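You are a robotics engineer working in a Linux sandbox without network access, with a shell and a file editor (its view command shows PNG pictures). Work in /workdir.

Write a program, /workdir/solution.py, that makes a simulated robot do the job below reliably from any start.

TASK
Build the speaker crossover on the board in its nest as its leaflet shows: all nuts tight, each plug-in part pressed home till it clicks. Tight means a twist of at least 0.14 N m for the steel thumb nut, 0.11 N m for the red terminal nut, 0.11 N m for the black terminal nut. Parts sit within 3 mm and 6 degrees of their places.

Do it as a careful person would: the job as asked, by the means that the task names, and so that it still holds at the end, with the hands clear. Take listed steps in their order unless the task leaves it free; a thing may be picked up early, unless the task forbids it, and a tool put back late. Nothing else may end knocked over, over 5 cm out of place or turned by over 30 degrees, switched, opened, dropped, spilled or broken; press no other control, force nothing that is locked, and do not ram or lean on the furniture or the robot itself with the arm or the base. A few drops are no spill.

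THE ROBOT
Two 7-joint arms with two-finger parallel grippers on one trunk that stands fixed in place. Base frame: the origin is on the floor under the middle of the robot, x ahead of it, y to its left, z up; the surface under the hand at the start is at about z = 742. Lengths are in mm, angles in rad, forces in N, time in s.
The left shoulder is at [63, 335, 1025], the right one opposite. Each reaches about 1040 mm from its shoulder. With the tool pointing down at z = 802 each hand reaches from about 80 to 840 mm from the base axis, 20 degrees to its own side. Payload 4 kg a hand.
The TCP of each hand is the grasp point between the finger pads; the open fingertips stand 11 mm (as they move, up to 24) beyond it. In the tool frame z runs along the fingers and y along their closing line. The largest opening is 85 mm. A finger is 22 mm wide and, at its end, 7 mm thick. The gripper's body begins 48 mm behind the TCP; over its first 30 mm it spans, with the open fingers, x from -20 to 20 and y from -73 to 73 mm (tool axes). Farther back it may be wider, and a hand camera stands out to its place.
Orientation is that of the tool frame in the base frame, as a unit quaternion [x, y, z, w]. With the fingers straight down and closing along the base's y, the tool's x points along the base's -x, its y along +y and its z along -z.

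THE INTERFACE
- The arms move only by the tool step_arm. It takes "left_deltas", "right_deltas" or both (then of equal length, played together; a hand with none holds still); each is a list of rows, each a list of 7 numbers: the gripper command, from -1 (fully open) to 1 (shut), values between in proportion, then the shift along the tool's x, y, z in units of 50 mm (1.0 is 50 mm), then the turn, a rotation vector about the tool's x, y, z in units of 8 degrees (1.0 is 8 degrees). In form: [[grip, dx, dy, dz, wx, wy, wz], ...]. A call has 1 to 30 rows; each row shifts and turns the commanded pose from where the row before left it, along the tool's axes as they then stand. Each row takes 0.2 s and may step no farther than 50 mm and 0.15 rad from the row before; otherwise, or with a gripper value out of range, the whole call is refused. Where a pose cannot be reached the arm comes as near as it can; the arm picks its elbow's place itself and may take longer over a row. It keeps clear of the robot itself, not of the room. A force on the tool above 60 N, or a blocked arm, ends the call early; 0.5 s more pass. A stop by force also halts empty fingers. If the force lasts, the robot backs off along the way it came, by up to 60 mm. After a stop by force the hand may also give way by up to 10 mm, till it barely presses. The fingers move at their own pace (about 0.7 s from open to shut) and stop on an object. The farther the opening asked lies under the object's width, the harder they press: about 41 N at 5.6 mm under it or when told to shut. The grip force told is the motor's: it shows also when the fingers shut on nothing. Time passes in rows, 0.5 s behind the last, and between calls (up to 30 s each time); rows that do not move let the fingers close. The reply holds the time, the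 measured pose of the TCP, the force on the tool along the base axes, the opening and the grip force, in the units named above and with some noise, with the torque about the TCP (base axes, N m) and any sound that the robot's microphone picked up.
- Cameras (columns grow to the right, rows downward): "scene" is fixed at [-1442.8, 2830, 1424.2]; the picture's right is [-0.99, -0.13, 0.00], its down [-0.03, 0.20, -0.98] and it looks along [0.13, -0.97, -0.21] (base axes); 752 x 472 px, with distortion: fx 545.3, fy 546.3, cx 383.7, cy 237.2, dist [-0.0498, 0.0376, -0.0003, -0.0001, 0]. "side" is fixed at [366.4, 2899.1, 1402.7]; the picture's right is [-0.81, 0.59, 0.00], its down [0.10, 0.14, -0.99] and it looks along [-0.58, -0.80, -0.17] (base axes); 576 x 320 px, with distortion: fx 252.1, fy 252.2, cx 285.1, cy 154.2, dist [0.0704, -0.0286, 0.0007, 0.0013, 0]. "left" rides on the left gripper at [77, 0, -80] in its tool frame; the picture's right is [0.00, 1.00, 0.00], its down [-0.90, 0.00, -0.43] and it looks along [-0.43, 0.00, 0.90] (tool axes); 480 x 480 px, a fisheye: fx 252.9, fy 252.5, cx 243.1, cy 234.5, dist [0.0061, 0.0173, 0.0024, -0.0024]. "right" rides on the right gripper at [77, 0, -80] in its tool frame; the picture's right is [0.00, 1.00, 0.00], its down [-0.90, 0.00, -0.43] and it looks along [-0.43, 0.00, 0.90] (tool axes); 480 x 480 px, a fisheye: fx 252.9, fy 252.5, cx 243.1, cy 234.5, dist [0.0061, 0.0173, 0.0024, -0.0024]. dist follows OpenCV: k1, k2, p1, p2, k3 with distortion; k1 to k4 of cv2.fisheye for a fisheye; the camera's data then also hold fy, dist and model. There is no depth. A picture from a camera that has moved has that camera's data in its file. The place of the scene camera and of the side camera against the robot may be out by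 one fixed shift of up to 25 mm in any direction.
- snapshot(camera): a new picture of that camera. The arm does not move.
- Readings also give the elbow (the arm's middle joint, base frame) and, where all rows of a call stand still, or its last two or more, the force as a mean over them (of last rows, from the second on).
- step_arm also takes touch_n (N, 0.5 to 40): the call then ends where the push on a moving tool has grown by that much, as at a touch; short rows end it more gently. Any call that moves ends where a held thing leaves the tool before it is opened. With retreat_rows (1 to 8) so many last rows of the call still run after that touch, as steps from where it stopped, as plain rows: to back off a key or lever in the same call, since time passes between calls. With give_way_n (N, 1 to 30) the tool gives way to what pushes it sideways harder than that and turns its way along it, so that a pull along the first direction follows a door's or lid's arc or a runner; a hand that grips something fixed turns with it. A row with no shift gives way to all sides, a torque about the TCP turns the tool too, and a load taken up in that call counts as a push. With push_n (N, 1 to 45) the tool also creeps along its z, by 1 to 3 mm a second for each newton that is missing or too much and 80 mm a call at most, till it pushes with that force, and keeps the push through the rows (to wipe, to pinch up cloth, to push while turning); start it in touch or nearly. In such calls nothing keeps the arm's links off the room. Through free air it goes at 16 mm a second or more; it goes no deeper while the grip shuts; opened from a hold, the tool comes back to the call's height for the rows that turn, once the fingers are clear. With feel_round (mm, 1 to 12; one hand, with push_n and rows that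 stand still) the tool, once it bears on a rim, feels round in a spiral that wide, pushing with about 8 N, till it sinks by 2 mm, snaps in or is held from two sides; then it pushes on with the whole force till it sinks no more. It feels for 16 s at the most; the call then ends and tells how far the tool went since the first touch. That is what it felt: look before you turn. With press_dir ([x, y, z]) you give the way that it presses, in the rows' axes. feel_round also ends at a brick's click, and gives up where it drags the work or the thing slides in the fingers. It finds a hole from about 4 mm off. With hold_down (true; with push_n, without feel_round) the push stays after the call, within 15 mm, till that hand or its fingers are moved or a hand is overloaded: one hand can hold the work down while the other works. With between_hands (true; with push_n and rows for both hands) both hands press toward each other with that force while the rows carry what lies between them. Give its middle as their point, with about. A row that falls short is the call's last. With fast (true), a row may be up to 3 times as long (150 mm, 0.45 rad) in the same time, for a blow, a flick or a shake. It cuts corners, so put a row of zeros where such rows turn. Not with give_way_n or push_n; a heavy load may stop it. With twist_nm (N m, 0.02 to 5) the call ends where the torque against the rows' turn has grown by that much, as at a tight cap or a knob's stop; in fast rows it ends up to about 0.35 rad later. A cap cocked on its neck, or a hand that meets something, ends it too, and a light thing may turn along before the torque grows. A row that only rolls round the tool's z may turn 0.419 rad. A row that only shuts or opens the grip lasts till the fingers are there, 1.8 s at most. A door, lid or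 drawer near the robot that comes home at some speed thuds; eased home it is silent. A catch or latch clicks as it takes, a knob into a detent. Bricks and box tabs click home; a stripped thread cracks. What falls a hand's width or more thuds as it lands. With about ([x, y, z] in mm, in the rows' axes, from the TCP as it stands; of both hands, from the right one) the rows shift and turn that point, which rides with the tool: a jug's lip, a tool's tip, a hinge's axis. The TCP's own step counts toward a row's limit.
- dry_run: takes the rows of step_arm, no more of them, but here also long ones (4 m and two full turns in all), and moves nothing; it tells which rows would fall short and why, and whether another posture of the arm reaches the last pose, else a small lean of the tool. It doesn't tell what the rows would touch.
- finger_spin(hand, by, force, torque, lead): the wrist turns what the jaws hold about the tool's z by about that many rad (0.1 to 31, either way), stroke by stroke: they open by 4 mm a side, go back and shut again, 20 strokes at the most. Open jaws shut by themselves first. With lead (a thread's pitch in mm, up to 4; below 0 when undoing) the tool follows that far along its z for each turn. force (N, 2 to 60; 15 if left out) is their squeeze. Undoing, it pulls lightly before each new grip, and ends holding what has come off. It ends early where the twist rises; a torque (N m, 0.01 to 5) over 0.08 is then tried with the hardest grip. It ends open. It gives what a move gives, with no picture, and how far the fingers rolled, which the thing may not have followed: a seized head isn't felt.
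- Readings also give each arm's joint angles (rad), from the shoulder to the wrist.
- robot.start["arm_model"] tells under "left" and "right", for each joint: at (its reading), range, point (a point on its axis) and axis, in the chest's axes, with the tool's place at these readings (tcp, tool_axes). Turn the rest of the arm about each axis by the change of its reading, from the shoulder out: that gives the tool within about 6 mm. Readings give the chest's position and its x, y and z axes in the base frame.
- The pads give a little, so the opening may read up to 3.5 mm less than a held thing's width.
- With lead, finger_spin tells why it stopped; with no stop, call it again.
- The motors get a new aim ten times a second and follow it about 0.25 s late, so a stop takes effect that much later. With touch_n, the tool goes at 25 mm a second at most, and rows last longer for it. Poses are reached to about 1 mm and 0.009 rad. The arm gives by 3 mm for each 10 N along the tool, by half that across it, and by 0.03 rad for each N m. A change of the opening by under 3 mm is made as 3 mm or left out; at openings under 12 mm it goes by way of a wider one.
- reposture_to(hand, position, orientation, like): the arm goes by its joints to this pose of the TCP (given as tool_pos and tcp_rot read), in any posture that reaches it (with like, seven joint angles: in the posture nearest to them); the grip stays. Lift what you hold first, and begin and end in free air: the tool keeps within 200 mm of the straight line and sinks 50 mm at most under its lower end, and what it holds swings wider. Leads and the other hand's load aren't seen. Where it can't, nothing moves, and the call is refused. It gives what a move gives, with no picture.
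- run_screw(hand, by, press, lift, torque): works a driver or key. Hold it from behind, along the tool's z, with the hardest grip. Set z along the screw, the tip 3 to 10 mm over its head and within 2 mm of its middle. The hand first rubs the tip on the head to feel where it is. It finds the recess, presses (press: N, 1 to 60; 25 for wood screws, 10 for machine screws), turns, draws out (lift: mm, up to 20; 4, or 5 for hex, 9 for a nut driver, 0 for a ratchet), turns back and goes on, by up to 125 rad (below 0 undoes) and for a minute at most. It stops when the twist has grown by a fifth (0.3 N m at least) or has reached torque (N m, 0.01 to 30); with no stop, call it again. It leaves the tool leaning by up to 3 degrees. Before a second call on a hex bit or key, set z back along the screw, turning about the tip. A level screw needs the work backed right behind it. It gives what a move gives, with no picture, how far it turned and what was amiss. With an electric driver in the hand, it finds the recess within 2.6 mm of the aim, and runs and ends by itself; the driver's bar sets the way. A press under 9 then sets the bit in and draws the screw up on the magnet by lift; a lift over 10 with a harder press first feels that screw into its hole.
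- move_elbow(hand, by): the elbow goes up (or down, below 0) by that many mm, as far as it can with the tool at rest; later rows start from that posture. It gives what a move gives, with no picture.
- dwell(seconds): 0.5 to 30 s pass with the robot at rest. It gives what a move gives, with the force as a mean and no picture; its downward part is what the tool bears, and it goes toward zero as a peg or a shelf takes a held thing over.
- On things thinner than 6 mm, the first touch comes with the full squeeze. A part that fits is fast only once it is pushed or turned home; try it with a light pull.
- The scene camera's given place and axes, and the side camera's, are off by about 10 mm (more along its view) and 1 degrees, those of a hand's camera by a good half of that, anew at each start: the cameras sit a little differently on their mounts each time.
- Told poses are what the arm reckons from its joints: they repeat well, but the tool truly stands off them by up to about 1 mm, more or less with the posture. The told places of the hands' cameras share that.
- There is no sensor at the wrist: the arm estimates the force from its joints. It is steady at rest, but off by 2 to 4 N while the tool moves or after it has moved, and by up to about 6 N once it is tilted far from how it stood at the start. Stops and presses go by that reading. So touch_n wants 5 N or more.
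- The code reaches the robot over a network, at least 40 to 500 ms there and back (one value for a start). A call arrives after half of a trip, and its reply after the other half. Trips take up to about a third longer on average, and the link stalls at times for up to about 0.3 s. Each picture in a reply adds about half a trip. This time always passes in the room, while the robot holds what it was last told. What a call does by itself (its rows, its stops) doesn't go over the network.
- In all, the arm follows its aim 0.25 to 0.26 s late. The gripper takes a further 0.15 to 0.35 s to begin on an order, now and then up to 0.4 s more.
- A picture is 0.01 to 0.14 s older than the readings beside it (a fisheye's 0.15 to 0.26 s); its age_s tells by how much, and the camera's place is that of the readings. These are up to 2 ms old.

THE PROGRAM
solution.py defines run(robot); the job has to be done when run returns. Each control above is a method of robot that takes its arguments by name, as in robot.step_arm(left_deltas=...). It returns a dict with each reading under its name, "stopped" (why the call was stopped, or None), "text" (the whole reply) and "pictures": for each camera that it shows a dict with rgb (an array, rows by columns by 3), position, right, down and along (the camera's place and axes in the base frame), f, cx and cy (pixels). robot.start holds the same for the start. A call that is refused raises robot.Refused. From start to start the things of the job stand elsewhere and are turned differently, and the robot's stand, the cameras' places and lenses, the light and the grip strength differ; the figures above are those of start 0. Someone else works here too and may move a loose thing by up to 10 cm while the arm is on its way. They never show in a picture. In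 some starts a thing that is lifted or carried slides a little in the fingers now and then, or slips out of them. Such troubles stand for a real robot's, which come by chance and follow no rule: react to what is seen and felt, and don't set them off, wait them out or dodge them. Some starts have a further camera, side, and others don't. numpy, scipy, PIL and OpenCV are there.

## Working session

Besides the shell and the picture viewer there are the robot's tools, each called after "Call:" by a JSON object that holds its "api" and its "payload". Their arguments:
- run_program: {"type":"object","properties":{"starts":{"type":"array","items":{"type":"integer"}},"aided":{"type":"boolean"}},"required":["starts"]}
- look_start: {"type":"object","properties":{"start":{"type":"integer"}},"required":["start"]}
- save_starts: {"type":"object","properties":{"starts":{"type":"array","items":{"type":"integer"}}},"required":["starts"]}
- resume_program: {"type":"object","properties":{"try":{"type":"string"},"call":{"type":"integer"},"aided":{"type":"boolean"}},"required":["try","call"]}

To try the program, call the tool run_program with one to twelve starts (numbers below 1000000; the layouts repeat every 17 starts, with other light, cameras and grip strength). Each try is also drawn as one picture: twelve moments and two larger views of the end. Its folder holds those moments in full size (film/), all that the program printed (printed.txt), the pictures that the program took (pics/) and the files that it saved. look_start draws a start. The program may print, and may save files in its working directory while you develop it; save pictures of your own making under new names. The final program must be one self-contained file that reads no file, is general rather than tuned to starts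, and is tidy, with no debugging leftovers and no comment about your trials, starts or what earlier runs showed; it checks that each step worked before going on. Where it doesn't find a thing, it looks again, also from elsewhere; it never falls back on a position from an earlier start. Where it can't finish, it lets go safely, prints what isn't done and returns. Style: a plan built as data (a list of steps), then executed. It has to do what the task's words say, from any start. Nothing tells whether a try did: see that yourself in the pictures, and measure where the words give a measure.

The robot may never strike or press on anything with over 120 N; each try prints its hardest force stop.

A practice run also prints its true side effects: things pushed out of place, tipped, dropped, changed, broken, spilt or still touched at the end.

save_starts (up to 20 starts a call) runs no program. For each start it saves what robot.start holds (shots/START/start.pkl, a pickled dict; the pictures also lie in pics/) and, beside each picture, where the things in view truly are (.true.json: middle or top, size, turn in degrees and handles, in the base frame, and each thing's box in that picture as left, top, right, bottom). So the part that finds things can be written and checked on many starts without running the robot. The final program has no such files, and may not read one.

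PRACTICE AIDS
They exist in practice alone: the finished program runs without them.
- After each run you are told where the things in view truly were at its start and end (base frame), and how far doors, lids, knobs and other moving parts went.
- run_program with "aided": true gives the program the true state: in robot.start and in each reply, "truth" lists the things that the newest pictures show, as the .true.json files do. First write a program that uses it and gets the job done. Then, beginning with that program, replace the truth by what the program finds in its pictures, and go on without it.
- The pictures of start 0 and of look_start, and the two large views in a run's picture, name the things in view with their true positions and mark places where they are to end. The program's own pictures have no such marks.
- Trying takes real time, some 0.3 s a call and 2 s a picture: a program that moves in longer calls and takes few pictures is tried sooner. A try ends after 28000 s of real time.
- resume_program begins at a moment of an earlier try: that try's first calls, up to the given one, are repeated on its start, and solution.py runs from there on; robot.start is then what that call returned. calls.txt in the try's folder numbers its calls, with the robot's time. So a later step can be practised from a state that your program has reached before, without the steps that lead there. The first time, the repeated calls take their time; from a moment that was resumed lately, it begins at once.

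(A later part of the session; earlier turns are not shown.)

```bash
cd /workdir && ls -la . src dev
```

```text
.:
total 88
drwxr-xr-x 10 agent agent  4096 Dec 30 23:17 .
drwxr-xr-x 22 root  root   4096 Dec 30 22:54 ..
drwxr-xr-x  2 agent agent  4096 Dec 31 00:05 __pycache__
drwxr-xr-x  3 agent agent  4096 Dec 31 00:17 dev
drwxr-xr-x  2 agent agent  4096 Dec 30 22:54 pics
drwxr-xr-x 44 agent agent  4096 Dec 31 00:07 runs
drwxr-xr-x 19 agent agent  4096 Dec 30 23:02 shots
-rw-r--r--  1 agent agent 44814 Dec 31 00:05 solution.py
drwxr-xr-x  2 agent agent  4096 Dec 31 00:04 src
drwxr-xr-x  3 agent agent  4096 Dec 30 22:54 start0
drwxr-xr-x  2 agent agent  4096 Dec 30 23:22 tmp

dev:
total 128
drwxr-xr-x  3 agent agent  4096 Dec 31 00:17 .
drwxr-xr-x 10 agent agent  4096 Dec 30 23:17 ..
drwxr-xr-x  2 agent agent  4096 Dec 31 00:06 __pycache__
-rw-r--r--  1 agent agent   622 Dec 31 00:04 aid.py
-rw-r--r--  1 agent agent  4811 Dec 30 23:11 ba.py
-rw-r--r--  1 agent agent  2295 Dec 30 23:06 base.py
-rwxr-xr-x  1 agent agent   213 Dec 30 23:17 build.sh
-rw-r--r--  1 agent agent  2016 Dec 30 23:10 cam.py
-rw-r--r--  1 agent agent   841 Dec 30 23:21 data.py
-rw-r--r--  1 agent agent  2112 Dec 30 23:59 ik.py
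-rw-r--r--  1 agent agent  1326 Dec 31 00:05 rec.py
-rw-r--r--  1 agent agent   495 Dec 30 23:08 sheet.py
-rw-r--r--  1 agent agent 39097 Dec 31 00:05 sol.py
-rwxr-xr-x  1 agent agent   382 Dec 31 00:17 tr.sh
-rw-r--r--  1 agent agent   606 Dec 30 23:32 x_common.py
-rw-r--r--  1 agent agent  2265 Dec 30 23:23 x_mech1.py
-rw-r--r--  1 agent agent  2134 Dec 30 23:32 x_mech2.py
-rw-r--r--  1 agent agent  6583 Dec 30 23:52 x_mech3.py
-rw-r--r--  1 agent agent  5717 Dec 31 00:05 x_mech4.py
-rw-r--r--  1 agent agent  1089 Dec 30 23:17 x_survey.py

src:
total 52
drwxr-xr-x  2 agent agent  4096 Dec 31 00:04 .
drwxr-xr-x 10 agent agent  4096 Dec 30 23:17 ..
-rw-r--r--  1 agent agent 10045 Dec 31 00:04 10_head.py
-rw-r--r--  1 agent agent 10415 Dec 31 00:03 20_view.py
-rw-r--r--  1 agent agent  7177 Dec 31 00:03 50_arm.py
-rw-r--r--  1 agent agent 11460 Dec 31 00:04 55_bench.py
```

```bash
cd /workdir && cat src/10_head.py
```

```text
"""Builds the speaker crossover with the right hand, guided by that hand's camera.

Lengths are in mm, angles in degrees (joints in rad), forces in N. A frame is a 4 x 4 matrix.
"""
import functools
import itertools
from dataclasses import dataclass

import cv2
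import numpy as np
from scipy import ndimage
from scipy.optimize import least_squares
from scipy.spatial.transform import Rotation


# ------------------------------------------------------------------ the kit


@dataclass(frozen=True)
class Kind:
    """A kind of part. Its frame is at its middle, with z up when it is mounted."""

    name: str
    size: tuple
    colour: tuple
    grip_depth: float      # how far below its top the fingertips reach when it is mounted
    bore: float = 0.0

    @property
    def round(self):
        return self.bore > 0

    @property
    def half(self):
        return np.array(self.size) / 2


RED_NUT = Kind("red terminal nut", (20, 20, 18), (195, 48, 40), 9, 6.6)
BLACK_NUT = Kind("black terminal nut", (20, 20, 18), (55, 55, 58), 9, 6.6)
THUMB_NUT = Kind("steel thumb nut", (22, 22, 14), (170, 170, 165), 10, 6.6)
LARGE_COIL = Kind("large coil", (56, 56, 26), (80, 80, 84), 17, 8.0)
MEDIUM_COIL = Kind("medium coil", (44, 44, 22), (80, 80, 84), 14, 8.0)
SMALL_COIL = Kind("small coil", (34, 34, 18), (80, 80, 84), 11, 8.0)
DISC = Kind("clamp disc", (27, 27, 8), (240, 238, 230), 6, 7.4)
RED_CAP = Kind("red capacitor", (40, 22, 30), (195, 48, 40), 21)
YELLOW_CAP = Kind("yellow capacitor", (32, 18, 26), (220, 180, 35), 17)
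BLUE_CAP = Kind("blue capacitor", (25, 14, 22), (75, 140, 205), 13)
RESISTOR = Kind("white resistor", (18, 12, 34), (230, 225, 212), 23)
FUSE = Kind("pink fuse", (20, 10, 20), (235, 115, 158), 12)
LOW_PLUG = Kind("green LOW plug", (24, 16, 20), (75, 165, 85), 12)
HIGH_PLUG = Kind("orange HIGH plug", (20, 14, 20), (250, 135, 45), 12)


@dataclass(frozen=True)
class Step:
    """One part of the leaflet: how it goes on, and where, in the board's frame."""

    action: str
    kind: Kind
    x: float
    y: float
    seat: float = 0.0      # height of the part's underside when it is home
    entry: float = 5.0     # height of the stud's tip or the socket's rim
    twist: float = 0.0     # least twist of a tight nut, N m


PLAN = [
    Step("screw", BLACK_NUT, -64, 72, seat=12, entry=22, twist=0.11),
    Step("screw", RED_NUT, -64, 108, seat=12, entry=22, twist=0.11),
    Step("slide", LARGE_COIL, 46, 85, entry=46),
    Step("slide", MEDIUM_COIL, 46, 0, entry=42),
    Step("slide", SMALL_COIL, 46, -80, entry=38),
    Step("slide", DISC, 46, 85, seat=26, entry=46),
    Step("slide", DISC, 46, 0, seat=22, entry=42),
    Step("slide", DISC, 46, -80, seat=18, entry=38),
    Step("screw", THUMB_NUT, 46, 85, seat=34, entry=46, twist=0.14),
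    Step("screw", THUMB_NUT, 46, 0, seat=30, entry=42, twist=0.14),
    Step("screw", THUMB_NUT, 46, -80, seat=26, entry=38, twist=0.14),
    Step("plug", BLUE_CAP, -16, -92),
    Step("plug", BLUE_CAP, -16, -34),
    Step("plug", YELLOW_CAP, -16, 28),
    Step("plug", RED_CAP, -16, 92),
    Step("plug", HIGH_PLUG, -64, -106),
    Step("plug", LOW_PLUG, -64, -69),
    Step("plug", FUSE, -64, -32),
    Step("plug", RESISTOR, -64, 2),
    Step("plug", RESISTOR, -64, 35),
]
SOCKETS = [step for step in PLAN if step.action == "plug"]
KINDS = list(dict.fromkeys(step.kind for step in PLAN))

# The board's frame is at the middle of its top face, with x away from the robot.
BOARD_HALF = (85, 130)
NEST_HALF = (97, 142)
BOARD_COLOUR = (215, 165, 90)
RINGS = [(46, 85, 29.6), (46, 0, 23.7), (46, -80, 18.7)]
TRACKS = [(7.9, -76, 81), (-40.15, -102, 104)]
SOCKET_WALL, SOCKET_PLAY, SOCKET_HEIGHT, SOCKET_CHAMFER = 3.35, 0.4, 4.8, 3.0
MAT_EDGE, MAT_HALF_WIDTH = -120, 367
MAT_LEVEL, BENCH_LEVEL = -18.0, -20.0
BOARD_TOP = 742 - MAT_LEVEL


class Trouble(Exception):
    """A step did not work out."""


# ------------------------------------------------------------------ geometry

UP = np.array([0, 0, 1.0])


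def frame(position=(0, 0, 0), axes=None):
    result = np.eye(4)
    result[:3, 3] = position
    if axes is not None:
        result[:3, :3] = axes
    return result


def turn(vector):
    return Rotation.from_rotvec(np.array(vector, float), degrees=True).as_matrix()


def nudge(six):
    """The frame of a small shift and a turn about its own origin."""
    return frame(six[:3], turn(six[3:]))


def moved(thing, six):
    """A frame shifted along, and turned in place about, its parent's axes."""
    return frame(thing[:3, 3] + six[:3], turn(six[3:]) @ thing[:3, :3])


def apply(transform, points):
    return np.asarray(points, float) @ transform[:3, :3].T + transform[:3, 3]


def inverse(transform):
    return frame(-transform[:3, 3] @ transform[:3, :3], transform[:3, :3].T)


def unit(vectors):
    return vectors / (np.linalg.norm(vectors, axis=-1, keepdims=True) + 1e-12)


def heading(vector):
    return np.degrees(np.arctan2(vector[1], vector[0]))


def angle_between(a, b):
    return np.degrees(np.arccos(np.clip(unit(np.asarray(a, float)) @ unit(np.asarray(b, float)), -1, 1)))


def lifted(thing, height):
    return frame(thing[:3, 3] + height * UP, thing[:3, :3])


def six_between(start, end):
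    """The shift and turn that lead from one frame to the other, in the first one's axes."""
    change = inverse(start) @ end
    return np.r_[change[:3, 3], Rotation.from_matrix(change[:3, :3]).as_rotvec(degrees=True)]


def frames_between(start, end, stride):
    """Evenly spaced frames from just after `start` to `end`."""
    change = six_between(start, end)
    count = int(max(np.linalg.norm(change[:3]) / stride, np.linalg.norm(change[3:]) / 7.5)) + 1
    return [start @ nudge(change * (index + 1) / count) for index in range(count)]


def nearest_axes(columns):
    left, _, right = np.linalg.svd(np.array(columns, float).T)
    return left @ right


def squared(axes, direction):
    """The axes turned just enough for the nearest of them to lie along the direction."""
    nearest = axes[:, abs(direction @ axes).argmax()]
    across = np.cross(nearest * np.sign(nearest @ direction), direction)
    return turn(unit(across) * np.degrees(np.arcsin(np.linalg.norm(across)))) @ axes


@dataclass
class Solid:
    """A box, or a cylinder about its frame's z."""

    frame: np.ndarray
    half: np.ndarray
    round: bool = False

    @staticmethod
    def spanning(one, other, round=False):
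        one, other = np.array(one, float), np.array(other, float)
        return Solid(frame((one + other) / 2), abs(other - one) / 2, round)

    def within(self, parent):
        return Solid(parent @ self.frame, self.half, self.round)

    def grown(self, margin):
        return Solid(self.frame, self.half + margin, self.round)

    def gaps(self, points):
        """How far each point is from the solid; below zero inside it."""
        local = abs(apply(inverse(self.frame), points))
        if self.round:
            local[..., :2] = np.hypot(local[..., :1], local[..., 1:2]) * (1, 0)
        excess = local - self.half
        return np.linalg.norm(np.maximum(excess, 0), axis=-1) + np.minimum(excess.max(-1), 0)

    def hides(self, eye, points):
        """For each point, whether the solid's box stands between it and the eye."""
        local = inverse(self.frame)
        start = apply(local, eye)
        way = apply(local, points) - start + 1e-9
        first, second = (-self.half - start) / way, (self.half - start) / way
        enter, leave = np.minimum(first, second).max(-1), np.maximum(first, second).min(-1)
        return (enter < leave) & (enter < 1) & (leave > 0)

    def skin(self, spacing):
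        """Points all over the surface."""
        ticks = [np.linspace(-half, half, int(2 * half / spacing) + 2) for half in self.half]
        grid = np.stack(np.meshgrid(*ticks), -1).reshape(-1, 3)
        grid = grid[(abs(grid) > self.half - 1e-6).any(1)]
        if self.round:
            grid[:, :2] = unit(grid[:, :2]) * abs(grid[:, :2]).max(1, keepdims=True)
        return apply(self.frame, grid)


# ------------------------------------------------------------------ the hand's shape

CAMERA_MOUNT = frame((77, 0, -80), [[0, -0.90283, -0.43], [1, 0, 0], [0, -0.43, 0.90283]])
FULL_OPENING = 85.0
FINGER_HALF_WIDTH = 11.0
HAND_BODY = [Solid.spanning((-38, -38, -140), (38, 38, -68), round=True),
             Solid.spanning((-46, -46, -200), (46, 46, -125), round=True),
             Solid.spanning((-58, -19, -125), (-30, 19, -85)),
             Solid.spanning((68, -13, -135), (100, 13, -80)),
             Solid.spanning((40, -45, -185), (80, 45, -135))]


def hand_axes(yaw, tilt=0.0):
    """At yaw 0 the camera is on the robot's side of the fingers; a positive tilt raises it."""
    return Rotation.from_euler("ZY", [yaw, tilt], degrees=True).as_matrix() @ np.diag([-1.0, 1, -1])


def fingertip(opening):
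    """How far the fingertips stand beyond the TCP; they swing on links."""
    return np.sqrt(57.15 ** 2 - (opening / 2 - 6) ** 2) - 32.8


def fingers(opening):
    """The pads, their backs and the links, in the tool's frame."""
    gap, tip = opening / 2, fingertip(opening)
    solids = []
    for side in (-1, 1):
        solids += [Solid.spanning((-11, side * gap, tip - 38), (11, side * (gap + 7.5), tip)),
                   Solid.spanning((-8, side * (gap + 7), tip - 40), (8, side * (gap + 14.5), tip - 6))]
    for half_x, half_y, setback in ((20, gap + 19, 37), (14, gap + 33, 44), (14, min(gap + 48, 75), 58),
                                    (14, max(gap + 33, 64), 72)):
        solids.append(Solid.spanning((-half_x, -half_y, -100), (half_x, half_y, tip - setback)))
    return solids


@functools.cache
def hand_points(opening):
    """Points all over the hand, each with the room that it needs round it."""
    solids = fingers(opening)
    fine = np.vstack([solid.skin(7) for solid in solids[:4]])
    coarse = np.vstack([solid.skin(16) for solid in solids[4:] + HAND_BODY])
    return np.vstack([fine, coarse]), np.r_[np.zeros(len(fine)), np.full(len(coarse), 7.0)]
```

```bash
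cd /workdir && cat src/20_view.py
```

```text
# ------------------------------------------------------------------ pictures


class View:
    """One picture of the hand's fisheye camera."""

    def __init__(self, picture, opening, mount_error):
        self.told = frame(picture["position"], nearest_axes([picture[name] for name in ("right", "down", "along")]))
        self.tool = self.told @ inverse(CAMERA_MOUNT)
        self.rgb = np.asarray(picture["rgb"], np.float32)
        self.focal = np.array([picture["f"], picture["fy"]])
        self.centre = np.array([picture["cx"], picture["cy"]])
        self.lens = np.r_[picture["dist"][::-1], 1]
        self.opening = opening
        self.calibrate(mount_error)

    def calibrate(self, mount_error):
        self.camera = self.told @ mount_error
        self.eye = self.camera[:3, 3]

    def pixels(self, seen):
        """The pixels of points given in the camera's frame."""
        aside = np.hypot(seen[..., 0], seen[..., 1]) + 1e-9
        angle = np.arctan2(aside, seen[..., 2])
        scale = angle * np.polyval(self.lens, angle * angle) / aside
        return seen[..., :2] * scale[..., None] * self.focal + self.centre

    def project(self, points):
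        return self.pixels(apply(inverse(self.camera), points))

    def shows(self, points, solids=(), margin=1.0):
        """Which points lie in the picture and are not behind the fingers or other solids."""
        pixels = self.project(points)
        size = np.array(self.rgb.shape[1::-1])
        clear = ((pixels > 5) & (pixels < size - 6)).all(-1)
        clear &= np.linalg.norm(pixels - self.centre, axis=-1) < 0.555 * size[0]
        for solid in [*(finger.within(self.tool).grown(margin) for finger in fingers(self.opening)), *solids]:
            clear &= ~solid.hides(self.eye, points)
        return clear

    def sample(self, pixels, image=None):
        grid = pixels.reshape(-1, pixels.shape[-2], 2).astype(np.float32)
        values = cv2.remap(self.rgb if image is None else image, grid[..., 0], grid[..., 1], cv2.INTER_LINEAR)
        return values.reshape(*pixels.shape[:-1], -1)

    def colours(self, points):
        return self.sample(self.project(points))


def plane_grid(low, high, step, z):
    """Points on a level plane; rows run along x and columns along y."""
    xs, ys = np.arange(low[0], high[0], step), np.arange(low[1], high[1], step)
    return np.stack(np.meshgrid(xs, ys, [float(z)], indexing="ij"), -1)[:, :, 0]


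# ------------------------------------------------------------------ fitting outlines to pictures

ANY_EDGE, DARK_TO_BRIGHT, WHITE_LINE, DARK_LINE = range(4)


@dataclass
class Outline:
    """Points on a model's visible edges, each with the edge's direction and look."""

    points: np.ndarray
    along: np.ndarray
    style: np.ndarray

    @staticmethod
    def join(pieces):
        return Outline(np.vstack([points for points, _, _ in pieces]),
                       np.vstack([np.broadcast_to(along, points.shape) for points, along, _ in pieces]),
                       np.concatenate([np.full(len(points), style) for points, _, style in pieces]))

    def only(self, chosen):
        return Outline(self.points[chosen], self.along[chosen], self.style[chosen])


def circle(middle, radius, count):
    """Points on a level circle, their outward directions and their tangents."""
    angles = (np.arange(count) + 0.5) * 2 * np.pi / count
    outward = np.stack([np.cos(angles), np.sin(angles), 0 * angles], 1)
    return np.array(middle, float) + radius * outward, outward, np.cross(UP, outward)


def match_edges(view, outline, seen, reach):
    """Looks across each model edge for the real one, up to `reach` pixels off."""
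    pixels = view.pixels(apply(seen, outline.points))
    along = unit(view.pixels(apply(seen, outline.points + 0.1 * outline.along)) - pixels)
    across = along[:, ::-1] * (-1, 1)
    offsets = np.arange(-reach - 6, reach + 6.1, 0.25)
    line = pixels[:, None] + offsets[:, None] * across[:, None]
    profile = np.mean([view.sample(line + shift * along[:, None]) for shift in (-1, 0, 1)], 0)
    profile = 16 * np.sqrt(profile + 4)

    def slope(values, width, order):
        return ndimage.gaussian_filter1d(values, 4 * width, axis=1, order=order) * (4 * width) ** order

    responses = [np.linalg.norm(slope(profile, 0.6, 1), axis=2), slope(profile.max(2), 0.7, 1),
                 -slope(profile[..., 2], 1, 2), 2 * slope(profile[..., 1], 1.8, 2)]
    response = np.choose(outline.style[:, None], responses)
    peak = np.zeros_like(response, bool)
    peak[:, 1:-1] = (response[:, 1:-1] >= response[:, :-2]) & (response[:, 1:-1] > response[:, 2:])
    merit = response * peak * (abs(offsets) <= reach) * (1 - 0.5 * (offsets / reach) ** 2)
    rows, best = np.arange(len(pixels)), np.clip(merit.argmax(1), 1, len(offsets) - 2)
    before, at, after = (response[rows, best + shift] for shift in (-1, 0, 1))
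    found = merit[rows, best] > 2.5
    offset = offsets[best] + 0.125 * (before - after) / np.minimum(before - 2 * at + after, -1e-6)
    return outline.points[found], (pixels + offset[:, None] * across)[found], across[found]


def fit_outlines(views, outlines, seen, spread, reaches):
    """Finds the parameters for which `seen(view, parameters)` lays each outline on its picture.

    `spread` tells how far each parameter is expected to lie from zero. Returns the
    parameters and the share of the outlines' points that came to lie on an edge.
    """
    spread = np.asarray(spread, float)
    free = spread > 0
    parameters = np.zeros(len(spread))
    pairs = [(view, outline) for view, outline in zip(views, outlines) if len(outline.points) >= 4]
    if not pairs:
        return parameters, 0.0

    def misfit(values, matches):
        parameters[free] = values
        gaps = [((view.pixels(apply(seen(view, parameters), points)) - pixels) * across).sum(1)
                for (view, _), (points, pixels, across) in zip(pairs, matches)]
        return np.concatenate([*gaps, 0.5 * values / spread[free]])

    for reach in reaches:
        matches = [match_edges(view, outline, seen(view, parameters), reach) for view, outline in pairs]
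        solution = least_squares(misfit, parameters[free], args=(matches,), loss="cauchy",
                                 f_scale=0.2 * reach, max_nfev=12)
        gaps = misfit(solution.x, matches)[:-free.sum()]
    return parameters, (abs(gaps) < 0.8).sum() / sum(len(outline.points) for _, outline in pairs)


# ------------------------------------------------------------------ seeing the board


def board_outline(view, board, solids=(), filled=(), margin=1.0):
    """The white rings, the copper tracks and the black socket frames."""
    eye = apply(inverse(board), view.eye)
    pieces = []
    for x, y, radius in RINGS:
        points, _, along = circle((x, y, 0), radius, 36)
        pieces.append((points, along, WHITE_LINE))
    for x, first, last in TRACKS:
        pieces.append((np.linspace((x, first, 0), (x, last, 0), 30), (0, 1, 0), DARK_LINE))
    for socket, outward in itertools.product(SOCKETS, np.array([(1, 0, 0), (0, 1, 0), (-1, 0, 0), (0, -1, 0)])):
        along = np.cross(UP, outward)
        half = socket.kind.half[[1, 0, 2]]
        side = (socket.x, socket.y, 0) + outward * half + np.linspace(-0.65, 0.65, 5)[:, None] * along * half
        beyond = (eye - side[2]) @ outward
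        pieces.append((side + outward * SOCKET_WALL + UP * SOCKET_HEIGHT * (beyond < SOCKET_WALL), along, DARK_TO_BRIGHT))
        if socket not in filled:
            pieces.append((side + outward * SOCKET_PLAY + UP * SOCKET_CHAMFER * (beyond > 0), -along, DARK_TO_BRIGHT))
    outline = Outline.join(pieces)
    return outline.only(view.shows(apply(board, outline.points), solids, margin))


def board_pattern(step):
    """A rough picture of the empty board from above."""
    grid = plane_grid(-np.array(BOARD_HALF), BOARD_HALF, step, 0)
    pattern = np.full(grid.shape, BOARD_COLOUR, np.float32)
    for socket in SOCKETS:
        outside = (abs(grid[..., :2] - (socket.x, socket.y)) - socket.kind.half[[1, 0]]).max(-1)
        pattern[outside < SOCKET_WALL] = 30
        pattern[outside < 0] = socket.kind.colour
    return pattern


def fine_detail(image):
    return cv2.GaussianBlur(image, (0, 0), 1) - cv2.GaussianBlur(image, (0, 0), 7)


def spot_board(view, known_yaw=None):
    """The board's rough frame, or None if the picture doesn't show it."""
    step = 2.0
    pattern = fine_detail(board_pattern(step))
    grid = plane_grid((-400, -450), (400, 450), step, 0)
    best, best_score = None, 0.45
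    for yaw in range(-21, 22, 3) if known_yaw is None else [known_yaw]:
        plane = frame((*view.tool[:2, 3], BOARD_TOP), turn((0, 0, yaw)))
        scores = cv2.matchTemplate(fine_detail(view.colours(apply(plane, grid))), pattern, cv2.TM_CCOEFF_NORMED)
        _, score, _, (column, row) = cv2.minMaxLoc(scores)
        if score > best_score:
            best, best_score = plane @ frame(grid[row, column] + (*BOARD_HALF, 0)), score
    return best


def calibrate(views, board):
    """Fits the board's frame and the error of the camera's mount to pictures from all sides.

    Returns both, and the share of the board's edges that the pictures bear out.
    """
    mount_error, support = np.eye(4), 0.0
    spread = np.array([6, 6, 6, 0.7, 0.7, 0.7, 12, 12, 3, 0, 0, 3])
    spotted = [(view, rough) for view in views if (rough := spot_board(view, heading(board[:, 0]))) is not None]
    if len(spotted) < 4:
        return board, mount_error, support

    def seen(view, change):
        return inverse(view.told @ mount_error @ nudge(change[:6])) @ moved(board, change[6:])

    def misfit(scaled):
        middle = (-40, 0, 0)
        gaps = [view.pixels(apply(seen(view, scaled * spread), middle)) - view.project(apply(rough, middle))
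                for view, rough in spotted]
        return np.concatenate([*gaps, scaled])

    change = least_squares(misfit, np.zeros(12), loss="soft_l1", f_scale=2).x * spread
    for reaches in ((6, 4, 3), (3, 2, 2), ()):
        mount_error, board = mount_error @ nudge(change[:6]), moved(board, change[6:])
        for view in views:
            view.calibrate(mount_error)
        if reaches:
            outlines = [board_outline(view, board, margin=3) for view in views]
            change, support = fit_outlines(views, outlines, seen, spread, reaches)
    return board, mount_error, support
```

```bash
cd /workdir && cat src/50_arm.py
```

```text
# ------------------------------------------------------------------ the arm's shape


class Chain:
    """The kinematics of the right arm."""

    def __init__(self, start):
        model, chest = start["arm_model"]["right"], np.array(start["chest position"])
        self.home = np.array(model["at"])
        self.limits = np.array(model["range"])
        self.points = model["point"] + chest
        self.axes = unit(np.array(model["axis"], float))
        self.tool = frame(model["tcp"] + chest, nearest_axes(model["tool_axes"]))
        self.shoulder = self.points[1]
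        self.upper_arm, self.forearm = np.linalg.norm(np.diff(self.points[1::2], axis=0), axis=1)
        self.wrist = apply(inverse(self.tool), self.points[5])

    def forward(self, joints):
        """The tool's frame, and a point on each joint's axis with that axis."""
        turns = Rotation.from_rotvec(self.axes * (joints - self.home)[:, None]).as_matrix()
        link, points, axes = np.eye(4), [], []
        for point, axis, axes_turned in zip(self.points, self.axes, turns):
            points.append(apply(link, point))
            axes.append(link[:3, :3] @ axis)
            link = link @ frame(point - axes_turned @ point, axes_turned)
        return link @ self.tool, np.array(points), np.array(axes)

    def settle(self, joints, goal, free=slice(None)):
        """The joints that reach the goal by the least motion, as the robot picks them; or None."""
        joints = joints.copy()
        for _ in range(25):
            tool, points, axes = self.forward(joints)
            error = np.r_[(goal[:3, 3] - tool[:3, 3]) / 1000,
                          Rotation.from_matrix(goal[:3, :3] @ tool[:3, :3].T).as_rotvec()]
            if abs(error).max() < 3e-4:
                return (joints + np.pi) % (2 * np.pi) - np.pi
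            rates = np.vstack([np.cross(axes, tool[:3, 3] - points).T / 1000, axes.T])[:, free]
            step = rates.T @ np.linalg.solve(rates @ rates.T + 1e-4 * np.eye(6), error)
            joints[free] += step / max(1, 2 * abs(step).max())
        return None

    def comfortable(self, joints):
        """Whether the joints are off their limits, and elbow and wrist are not straight."""
        return (joints is not None and joints[3] > 0.25 and joints[5] > 0.2
                and (abs(joints - self.limits.mean(1)) < np.ptp(self.limits, axis=1) / 2 - 0.06).all())

    def posture(self, goal, swing):
        """Joints for the goal with the elbow up and the upper arm rolled by `swing`; or None."""
        wrist = apply(goal, self.wrist) - self.shoulder
        distance = np.linalg.norm(wrist)
        bend = (distance ** 2 - self.upper_arm ** 2 - self.forearm ** 2) / (2 * self.upper_arm * self.forearm)
        if not -0.85 < bend < 0.98:
            return None
        elbow = np.arccos(bend)
        lean = np.arccos(wrist[2] / distance) - np.arcsin(self.forearm * np.sin(elbow) / distance)
        joints = np.array([np.arctan2(wrist[1], wrist[0]), lean, swing, elbow, 0, 1, 0])
        tool = self.forward(joints)[0]
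        joints[6] = np.radians(heading(-goal[:3, 0]) - heading(-tool[:3, 0]))
        joints = self.settle((joints + np.pi) % (2 * np.pi) - np.pi, goal, [0, 1, 3, 4, 5, 6])
        return joints if self.comfortable(joints) else None

    def follow(self, joints, goals):
        """The joints along a path of rows; None where it gets uncomfortable."""
        path = []
        for goal in goals:
            after = self.settle(joints, goal)
            if not self.comfortable(after) or abs(after - joints).max() > 0.6:
                return None
            path.append(joints := after)
        return path

    def links(self, joints):
        """The tool's frame, and points along the upper arm, forearm and wrist."""
        tool, points, _ = self.forward(joints)
        corners = [points[1], points[3], points[5], apply(tool, (0, 0, -190))]
        return tool, np.vstack([np.linspace(start, end, 9) for start, end in zip(corners, corners[1:])])


LINK_RADIUS = 62.0


def is_clear(points, room, solids):
    """Whether every point has its room from every solid."""
    low, high = points.min(0), points.max(0)
    for solid in solids:
        middle = solid.frame[:3, 3]
        reach = abs(solid.frame[:3, :3]) @ solid.half + np.max(room)
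        if ((middle + reach > low) & (middle - reach < high)).all() and (solid.gaps(points) < room).any():
            return False
    return True


def hand_is_clear(tool, opening, solids):
    points, room = hand_points(round(opening))
    return is_clear(apply(tool, points), room, solids)


# ------------------------------------------------------------------ moving the arm


class Arm:
    """The right arm, with the frame that it was last told (`aim`) and the one it has (`tool`)."""

    def __init__(self, robot):
        self.robot = robot
        self.reply = robot.start
        self.chain = Chain(robot.start)
        self.aim = self.tool
        self.grip = self.grip_for(self.opening)
        self.mount_error = np.eye(4)

    @property
    def tool(self):
        return frame(self.reply["right_tool_pos"], Rotation.from_quat(self.reply["right_tcp_rot"]).as_matrix())

    @property
    def joints(self):
        return np.array(self.reply["right_joint angles"])

    @property
    def opening(self):
        return self.reply["right_width"]

    @staticmethod
    def grip_for(opening):
        return float(np.clip(1 - 2 * opening / FULL_OPENING, -1, 1))

    def play(self, changes, **options):
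        rows = [[self.grip, *(float(value) for value in change / np.repeat((50, 8), 3))] for change in changes]
        self.reply = self.robot.step_arm(right_deltas=rows, **options)

    def rest(self, rows=2, **options):
        self.play(np.zeros((rows, 6)), **options)

    def jaws(self, opening):
        self.grip = self.grip_for(opening)
        self.rest(1)

    def look(self):
        """A picture, taken once the arm is at rest."""
        self.rest()
        return View(self.robot.snapshot(camera="right")["pictures"]["right"], self.opening, self.mount_error)

    def arrived(self, goal):
        off = abs(six_between(goal, self.tool))
        there = not self.reply["stopped"] and off[:3].max() < 4 and off[3:].max() < 2.5
        self.aim = goal if there else self.tool
        return there

    def slide(self, goal, stride=25.0, **options):
        """Goes straight to the goal; False if the arm stopped or fell short."""
        path = [self.aim, *frames_between(self.aim, goal, stride)]
        for first in range(0, len(path) - 1, 30):
            leg = path[first:first + 31]
            self.play([six_between(*pair) for pair in zip(leg, leg[1:])], **options)
            if not self.arrived(leg[-1]):
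                return False
        return True

    def swing(self, goal, joints):
        """Goes to the goal by its joints; False if the arm stopped or fell short."""
        self.reply = self.robot.reposture_to(hand="right", position=goal[:3, 3].tolist(), like=joints.tolist(),
                                             orientation=Rotation.from_matrix(goal[:3, :3]).as_quat().tolist())
        return self.arrived(goal)
```

```bash
cd /workdir && cat src/55_bench.py
```

```text
# ------------------------------------------------------------------ the workplace


@dataclass(eq=False)
class Part:
    kind: Kind
    frame: np.ndarray

    @property
    def solid(self):
        return Solid(self.frame, self.kind.half, self.kind.round)

    @property
    def turns_to_go(self):
        """How many quarter turns it takes to set the part upright."""
        top = self.frame[2, 2]
        return round(np.degrees(np.arccos(np.clip(abs(top) if self.kind.round else top, -1, 1))) / 90)


# What stands round the nest, in the board's frame, with some room to spare.
FURNITURE = [Solid.spanning((-375, -463, -60), (400, 1500, BENCH_LEVEL)),
             Solid.spanning((MAT_EDGE, -MAT_HALF_WIDTH, -60), (400, 1500, MAT_LEVEL)),
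             Solid.spanning((-NEST_HALF[0] - 2, -NEST_HALF[1] - 2, -60), (NEST_HALF[0] + 2, NEST_HALF[1] + 2, 5)),
             Solid.spanning((-1500, -900, -760), (900, -457, 1500)),
             Solid.spanning((370, -900, -760), (900, 1500, 1500)),
             Solid.spanning((-1500, -900, -760), (-535, -75, 1500)),
             Solid.spanning((-130, 420, -60), (400, 1500, 0)),
             Solid.spanning((-150, 530, -60), (400, 1500, 90)),
             Solid.spanning((170, 480, -60), (400, 1500, 260))]
ROBOT_STAND = Solid.spanning((-200, -450, 0), (160, 450, 880))
HOVER = 80.0


class Bench:
    """What is known of the board, the leaflet and the parts."""

    def __init__(self, board, leaflet):
        self.board = board
        self.leaflet = leaflet
        self.loose = []
        self.done = []

    def place_of(self, step, bottom):
        """The frame of a step's part, its label facing the robot, with its underside at a height over the board."""
        return self.board @ frame((step.x, step.y, bottom + step.kind.half[2]), turn((0, 0, -90)))

    def level(self, position):
        """The height of the mat or the bare bench at a place."""
        x, y, _ = apply(inverse(self.board), position)
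        return self.board[2, 3] + (MAT_LEVEL if x > MAT_EDGE and y > -MAT_HALF_WIDTH else BENCH_LEVEL)

    def lies_flat(self, solid):
        return np.ptp([self.level(point) for point in solid.grown(1).skin(100)]) == 0

    def mounted(self):
        """The studs, and the parts that are on the board."""
        studs = [Solid.spanning((step.x - 3, step.y - 3, 0), (step.x + 3, step.y + 3, step.entry), round=True)
                 for step in PLAN if step.action == "screw"]
        return ([stud.within(self.board) for stud in studs]
                + [Part(step.kind, self.place_of(step, step.seat)).solid for step in self.done])

    def obstacles(self, but=None):
        things = self.mounted() + [part.solid for part in self.loose if part is not but]
        return ([solid.within(self.board) for solid in FURNITURE] + [ROBOT_STAND, self.leaflet.grown(5)]
                + [solid.grown(3) for solid in things])

    def hover_over(self, tool):
        return lifted(tool, max(20, self.board[2, 3] + HOVER - apply(tool, (0, 0, 24))[2]))


# ------------------------------------------------------------------ planning moves and grasps


@dataclass
class Hold:
    """How a part sits in the hand."""

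    kind: Kind
    frame: np.ndarray
    width: float
    opening: float

    @property
    def solid(self):
        return Solid(self.frame, self.kind.half, self.kind.round)


@dataclass
class Visit:
    """A frame for the tool, and the frame and joints from which it is reached straight down."""

    tool: np.ndarray
    hover: np.ndarray
    joints: np.ndarray


@dataclass
class Move:
    """A part taken up, and where it is set down again unless it is ready to be mounted."""

    hold: Hold
    take: Visit
    put: Visit = None


def closing_lines(part):
    """The level lines along which jaws can close on a part, with the part's frame and width for each."""
    if part.kind.round:
        frames = [part.frame @ nudge((0, 0, 0, 0, 0, spin)) for spin in range(0, 360, 15)]
        lines = [(spun[:3, 1], spun, part.kind.size[1]) for spun in frames]
    else:
        lines = [(side * axis, part.frame, width)
                 for axis, width in zip(part.frame[:3, :3].T, part.kind.size) for side in (1, -1)]
    return [(line, spun, width) for line, spun, width in lines if abs(line[2]) < 0.2]


def grasp(kind, lying, yaw, tilt, width, floors):
    """The tool's frame for a grasp whose fingertips keep their distance from some of the part's faces.

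    `floors` holds that distance with the direction, seen from the part's middle, of each such face.
    """
    axes = hand_axes(yaw, tilt)
    tip = 8 * axes[:, 2]
    for distance, way in floors:
        most = abs(way @ lying[:3, :3]) @ kind.half - distance - FINGER_HALF_WIDTH * abs(way @ axes[:, 0])
        tip -= way * max(0, tip @ way - most)
    return frame(lying[:3, 3] + tip - fingertip(width) * axes[:, 2], axes)


def hold_after(kind, lying, tool, width, opening):
    """How the part will sit once the jaws have centred and squared it."""
    held = inverse(tool) @ lying
    return Hold(kind, frame(held[:3, 3] * (1, 0, 1), squared(held[:3, :3], np.array([0, 1.0, 0]))), width, opening)


class Planner:
    """Finds postures, routes and grasps that keep hand and arm clear of everything."""

    def __init__(self, chain, bench):
        self.chain = chain
        self.bench = bench
        self.hub = chain.posture(frame(apply(bench.board, (-90, 40, 200)), hand_axes(180)), 0)

    def posture_is_clear(self, joints, opening, solids, load=None):
        tool, links = self.chain.links(joints)
        return (is_clear(links, LINK_RADIUS, solids) and hand_is_clear(tool, opening, solids)
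                and (load is None or is_clear(apply(tool, load.skin(15)), 8, solids)))

    def line_is_clear(self, start, end, opening, solids, load=None):
        count = int(abs(end - start) @ (16, 16, 10, 12, 8, 8, 5)) + 3
        return all(self.posture_is_clear(joints, opening, solids, load)
                   for joints in np.linspace(start, end, count)[1:-1])

    def hub_for(self, joints):
        return np.r_[self.hub[:6], joints[6]]

    def route(self, start, end, opening, solids, load=None):
        """The postures to go through on the way from one posture to another."""
        for stops in ([], [self.hub_for(start)], [self.hub_for(end)]):
            way = [start, *stops, end]
            if all(self.line_is_clear(*leg, opening, solids, load) for leg in zip(way, way[1:])):
                return stops
        return [self.hub_for(start), self.hub_for(end)]

    def visit(self, tool, openings, solids, hover=None):
        """A clear way to the tool's frame for the jaws at these openings, or None."""
        hover = self.bench.hover_over(tool) if hover is None else hover
        path = frames_between(hover, tool, 12)
        if not all(hand_is_clear(goal, opening, solids) for goal in path[::-1] for opening in openings):
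            return None
        for swing in (0, 0.45, -0.45, 0.9, -0.9):
            joints = self.chain.posture(hover, swing)
            below = None if joints is None else self.chain.follow(joints, path)
            if (below and all(is_clear(self.chain.links(one)[1], LINK_RADIUS, solids) for one in (joints, below[-1]))
                    and self.line_is_clear(joints, self.hub_for(joints), max(openings), solids)):
                return Visit(tool, hover, joints)
        return None

    def takes(self, part, choices, solids):
        """The moves that take the part, for choices of (line, frame, width, tilt, floors)."""
        for spare, (line, lying, width, tilt, floors) in itertools.product((16, 9), choices):
            tool = grasp(part.kind, lying, heading(line) - 90, tilt, width, floors)
            if visit := self.visit(tool, (width + spare, width), solids):
                yield Move(hold_after(part.kind, lying, tool, width, width + spare), visit)

    def mounting_move(self, part, solids):
        """An upright grasp from which the part can go on the board."""
        kind = part.kind
        if part.turns_to_go or not self.bench.lies_flat(part.solid):
            return None
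        floors = [(kind.size[2] - kind.grip_depth, -UP)]
        choices = [(line, lying, width, 0, floors) for line, lying, width in closing_lines(part)
                   if width == kind.size[1] and abs(line @ lying[:3, 1]) > 0.9]
        choices.sort(key=lambda choice: choice[0][1])
        return next(self.takes(part, choices, solids), None)

    def free_spots(self, part):
        """Places with room round them, where the arm moves at ease; the best first."""
        places = apply(self.bench.board, plane_grid((-260, -300), (101, 301), 20, 0).reshape(-1, 3))
        places[:, 2] = [self.bench.level(place) for place in places]
        room = np.min([solid.gaps(places + 12 * UP) for solid in self.bench.obstacles(part)[2:]], 0)
        merit = np.minimum(room, 90) - 0.1 * np.linalg.norm(places - apply(self.bench.board, (-170, 0, 0)), axis=1)
        spots = []
        for index in np.argsort(-merit):
            if (room[index] > part.kind.half.max() + 18 and len(spots) < 8
                    and all(np.linalg.norm(places[index] - spot) > 70 for spot in spots)
                    and self.bench.lies_flat(Solid(frame(places[index]), np.full(3, part.kind.half.max() + 12)))):
                spots.append(places[index])
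        return spots

    def puts(self, hold, axes, spots, solids):
        """The ways to set a held part down with its axes like these but for the heading, and how it then lies."""
        height = abs(axes[2]) @ hold.kind.half
        for spot, yaw in itertools.product(spots, range(0, 360, 20)):
            lying = frame(spot + height * UP, turn((0, 0, yaw)) @ axes)
            if visit := self.visit(lying @ inverse(hold.frame), (hold.opening, hold.width), solids):
                yield visit, Part(hold.kind, lying)

    def regrasps(self, part, quarter_turn, solids):
        """The moves that shift a part, or turn it a quarter towards upright, with the axes it gets."""
        tilts = (-38, 52, -32, 58, -44, 46) if quarter_turn else (0, 15, -15, 28, -28, 40, 52)
        for tilt, (line, lying, width) in itertools.product(tilts, closing_lines(part)):
            tipping = turn(-np.sign(tilt) * 90 * quarter_turn * unit(line * (1, 1, 0)))
            axes = squared(tipping @ lying[:3, :3], UP)
            if Part(part.kind, frame(axes=axes)).turns_to_go == part.turns_to_go - quarter_turn:
                choice = (line, lying, width, tilt, [(2.5, -UP), (2.5, -UP @ tipping)])
                for move in itertools.islice(self.takes(part, [choice], solids), 1):
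                    yield move, axes

    def next_move(self, part, original=None, may_shift=True):
        """The first of the moves that bring a part into the hand upright, or None."""
        original = original or part
        solids = self.bench.obstacles(original)
        if move := self.mounting_move(part, solids):
            return move
        spots = self.free_spots(original)
        for quarter_turn in [1] * (part.turns_to_go > 0) + [0] * may_shift:
            for move, axes in itertools.islice(self.regrasps(part, quarter_turn, solids), 6):
                for put, after in itertools.islice(self.puts(move.hold, axes, spots, solids), 20):
                    if self.next_move(after, original, may_shift=bool(quarter_turn)):
                        return Move(move.hold, move.take, put)
        return None
```

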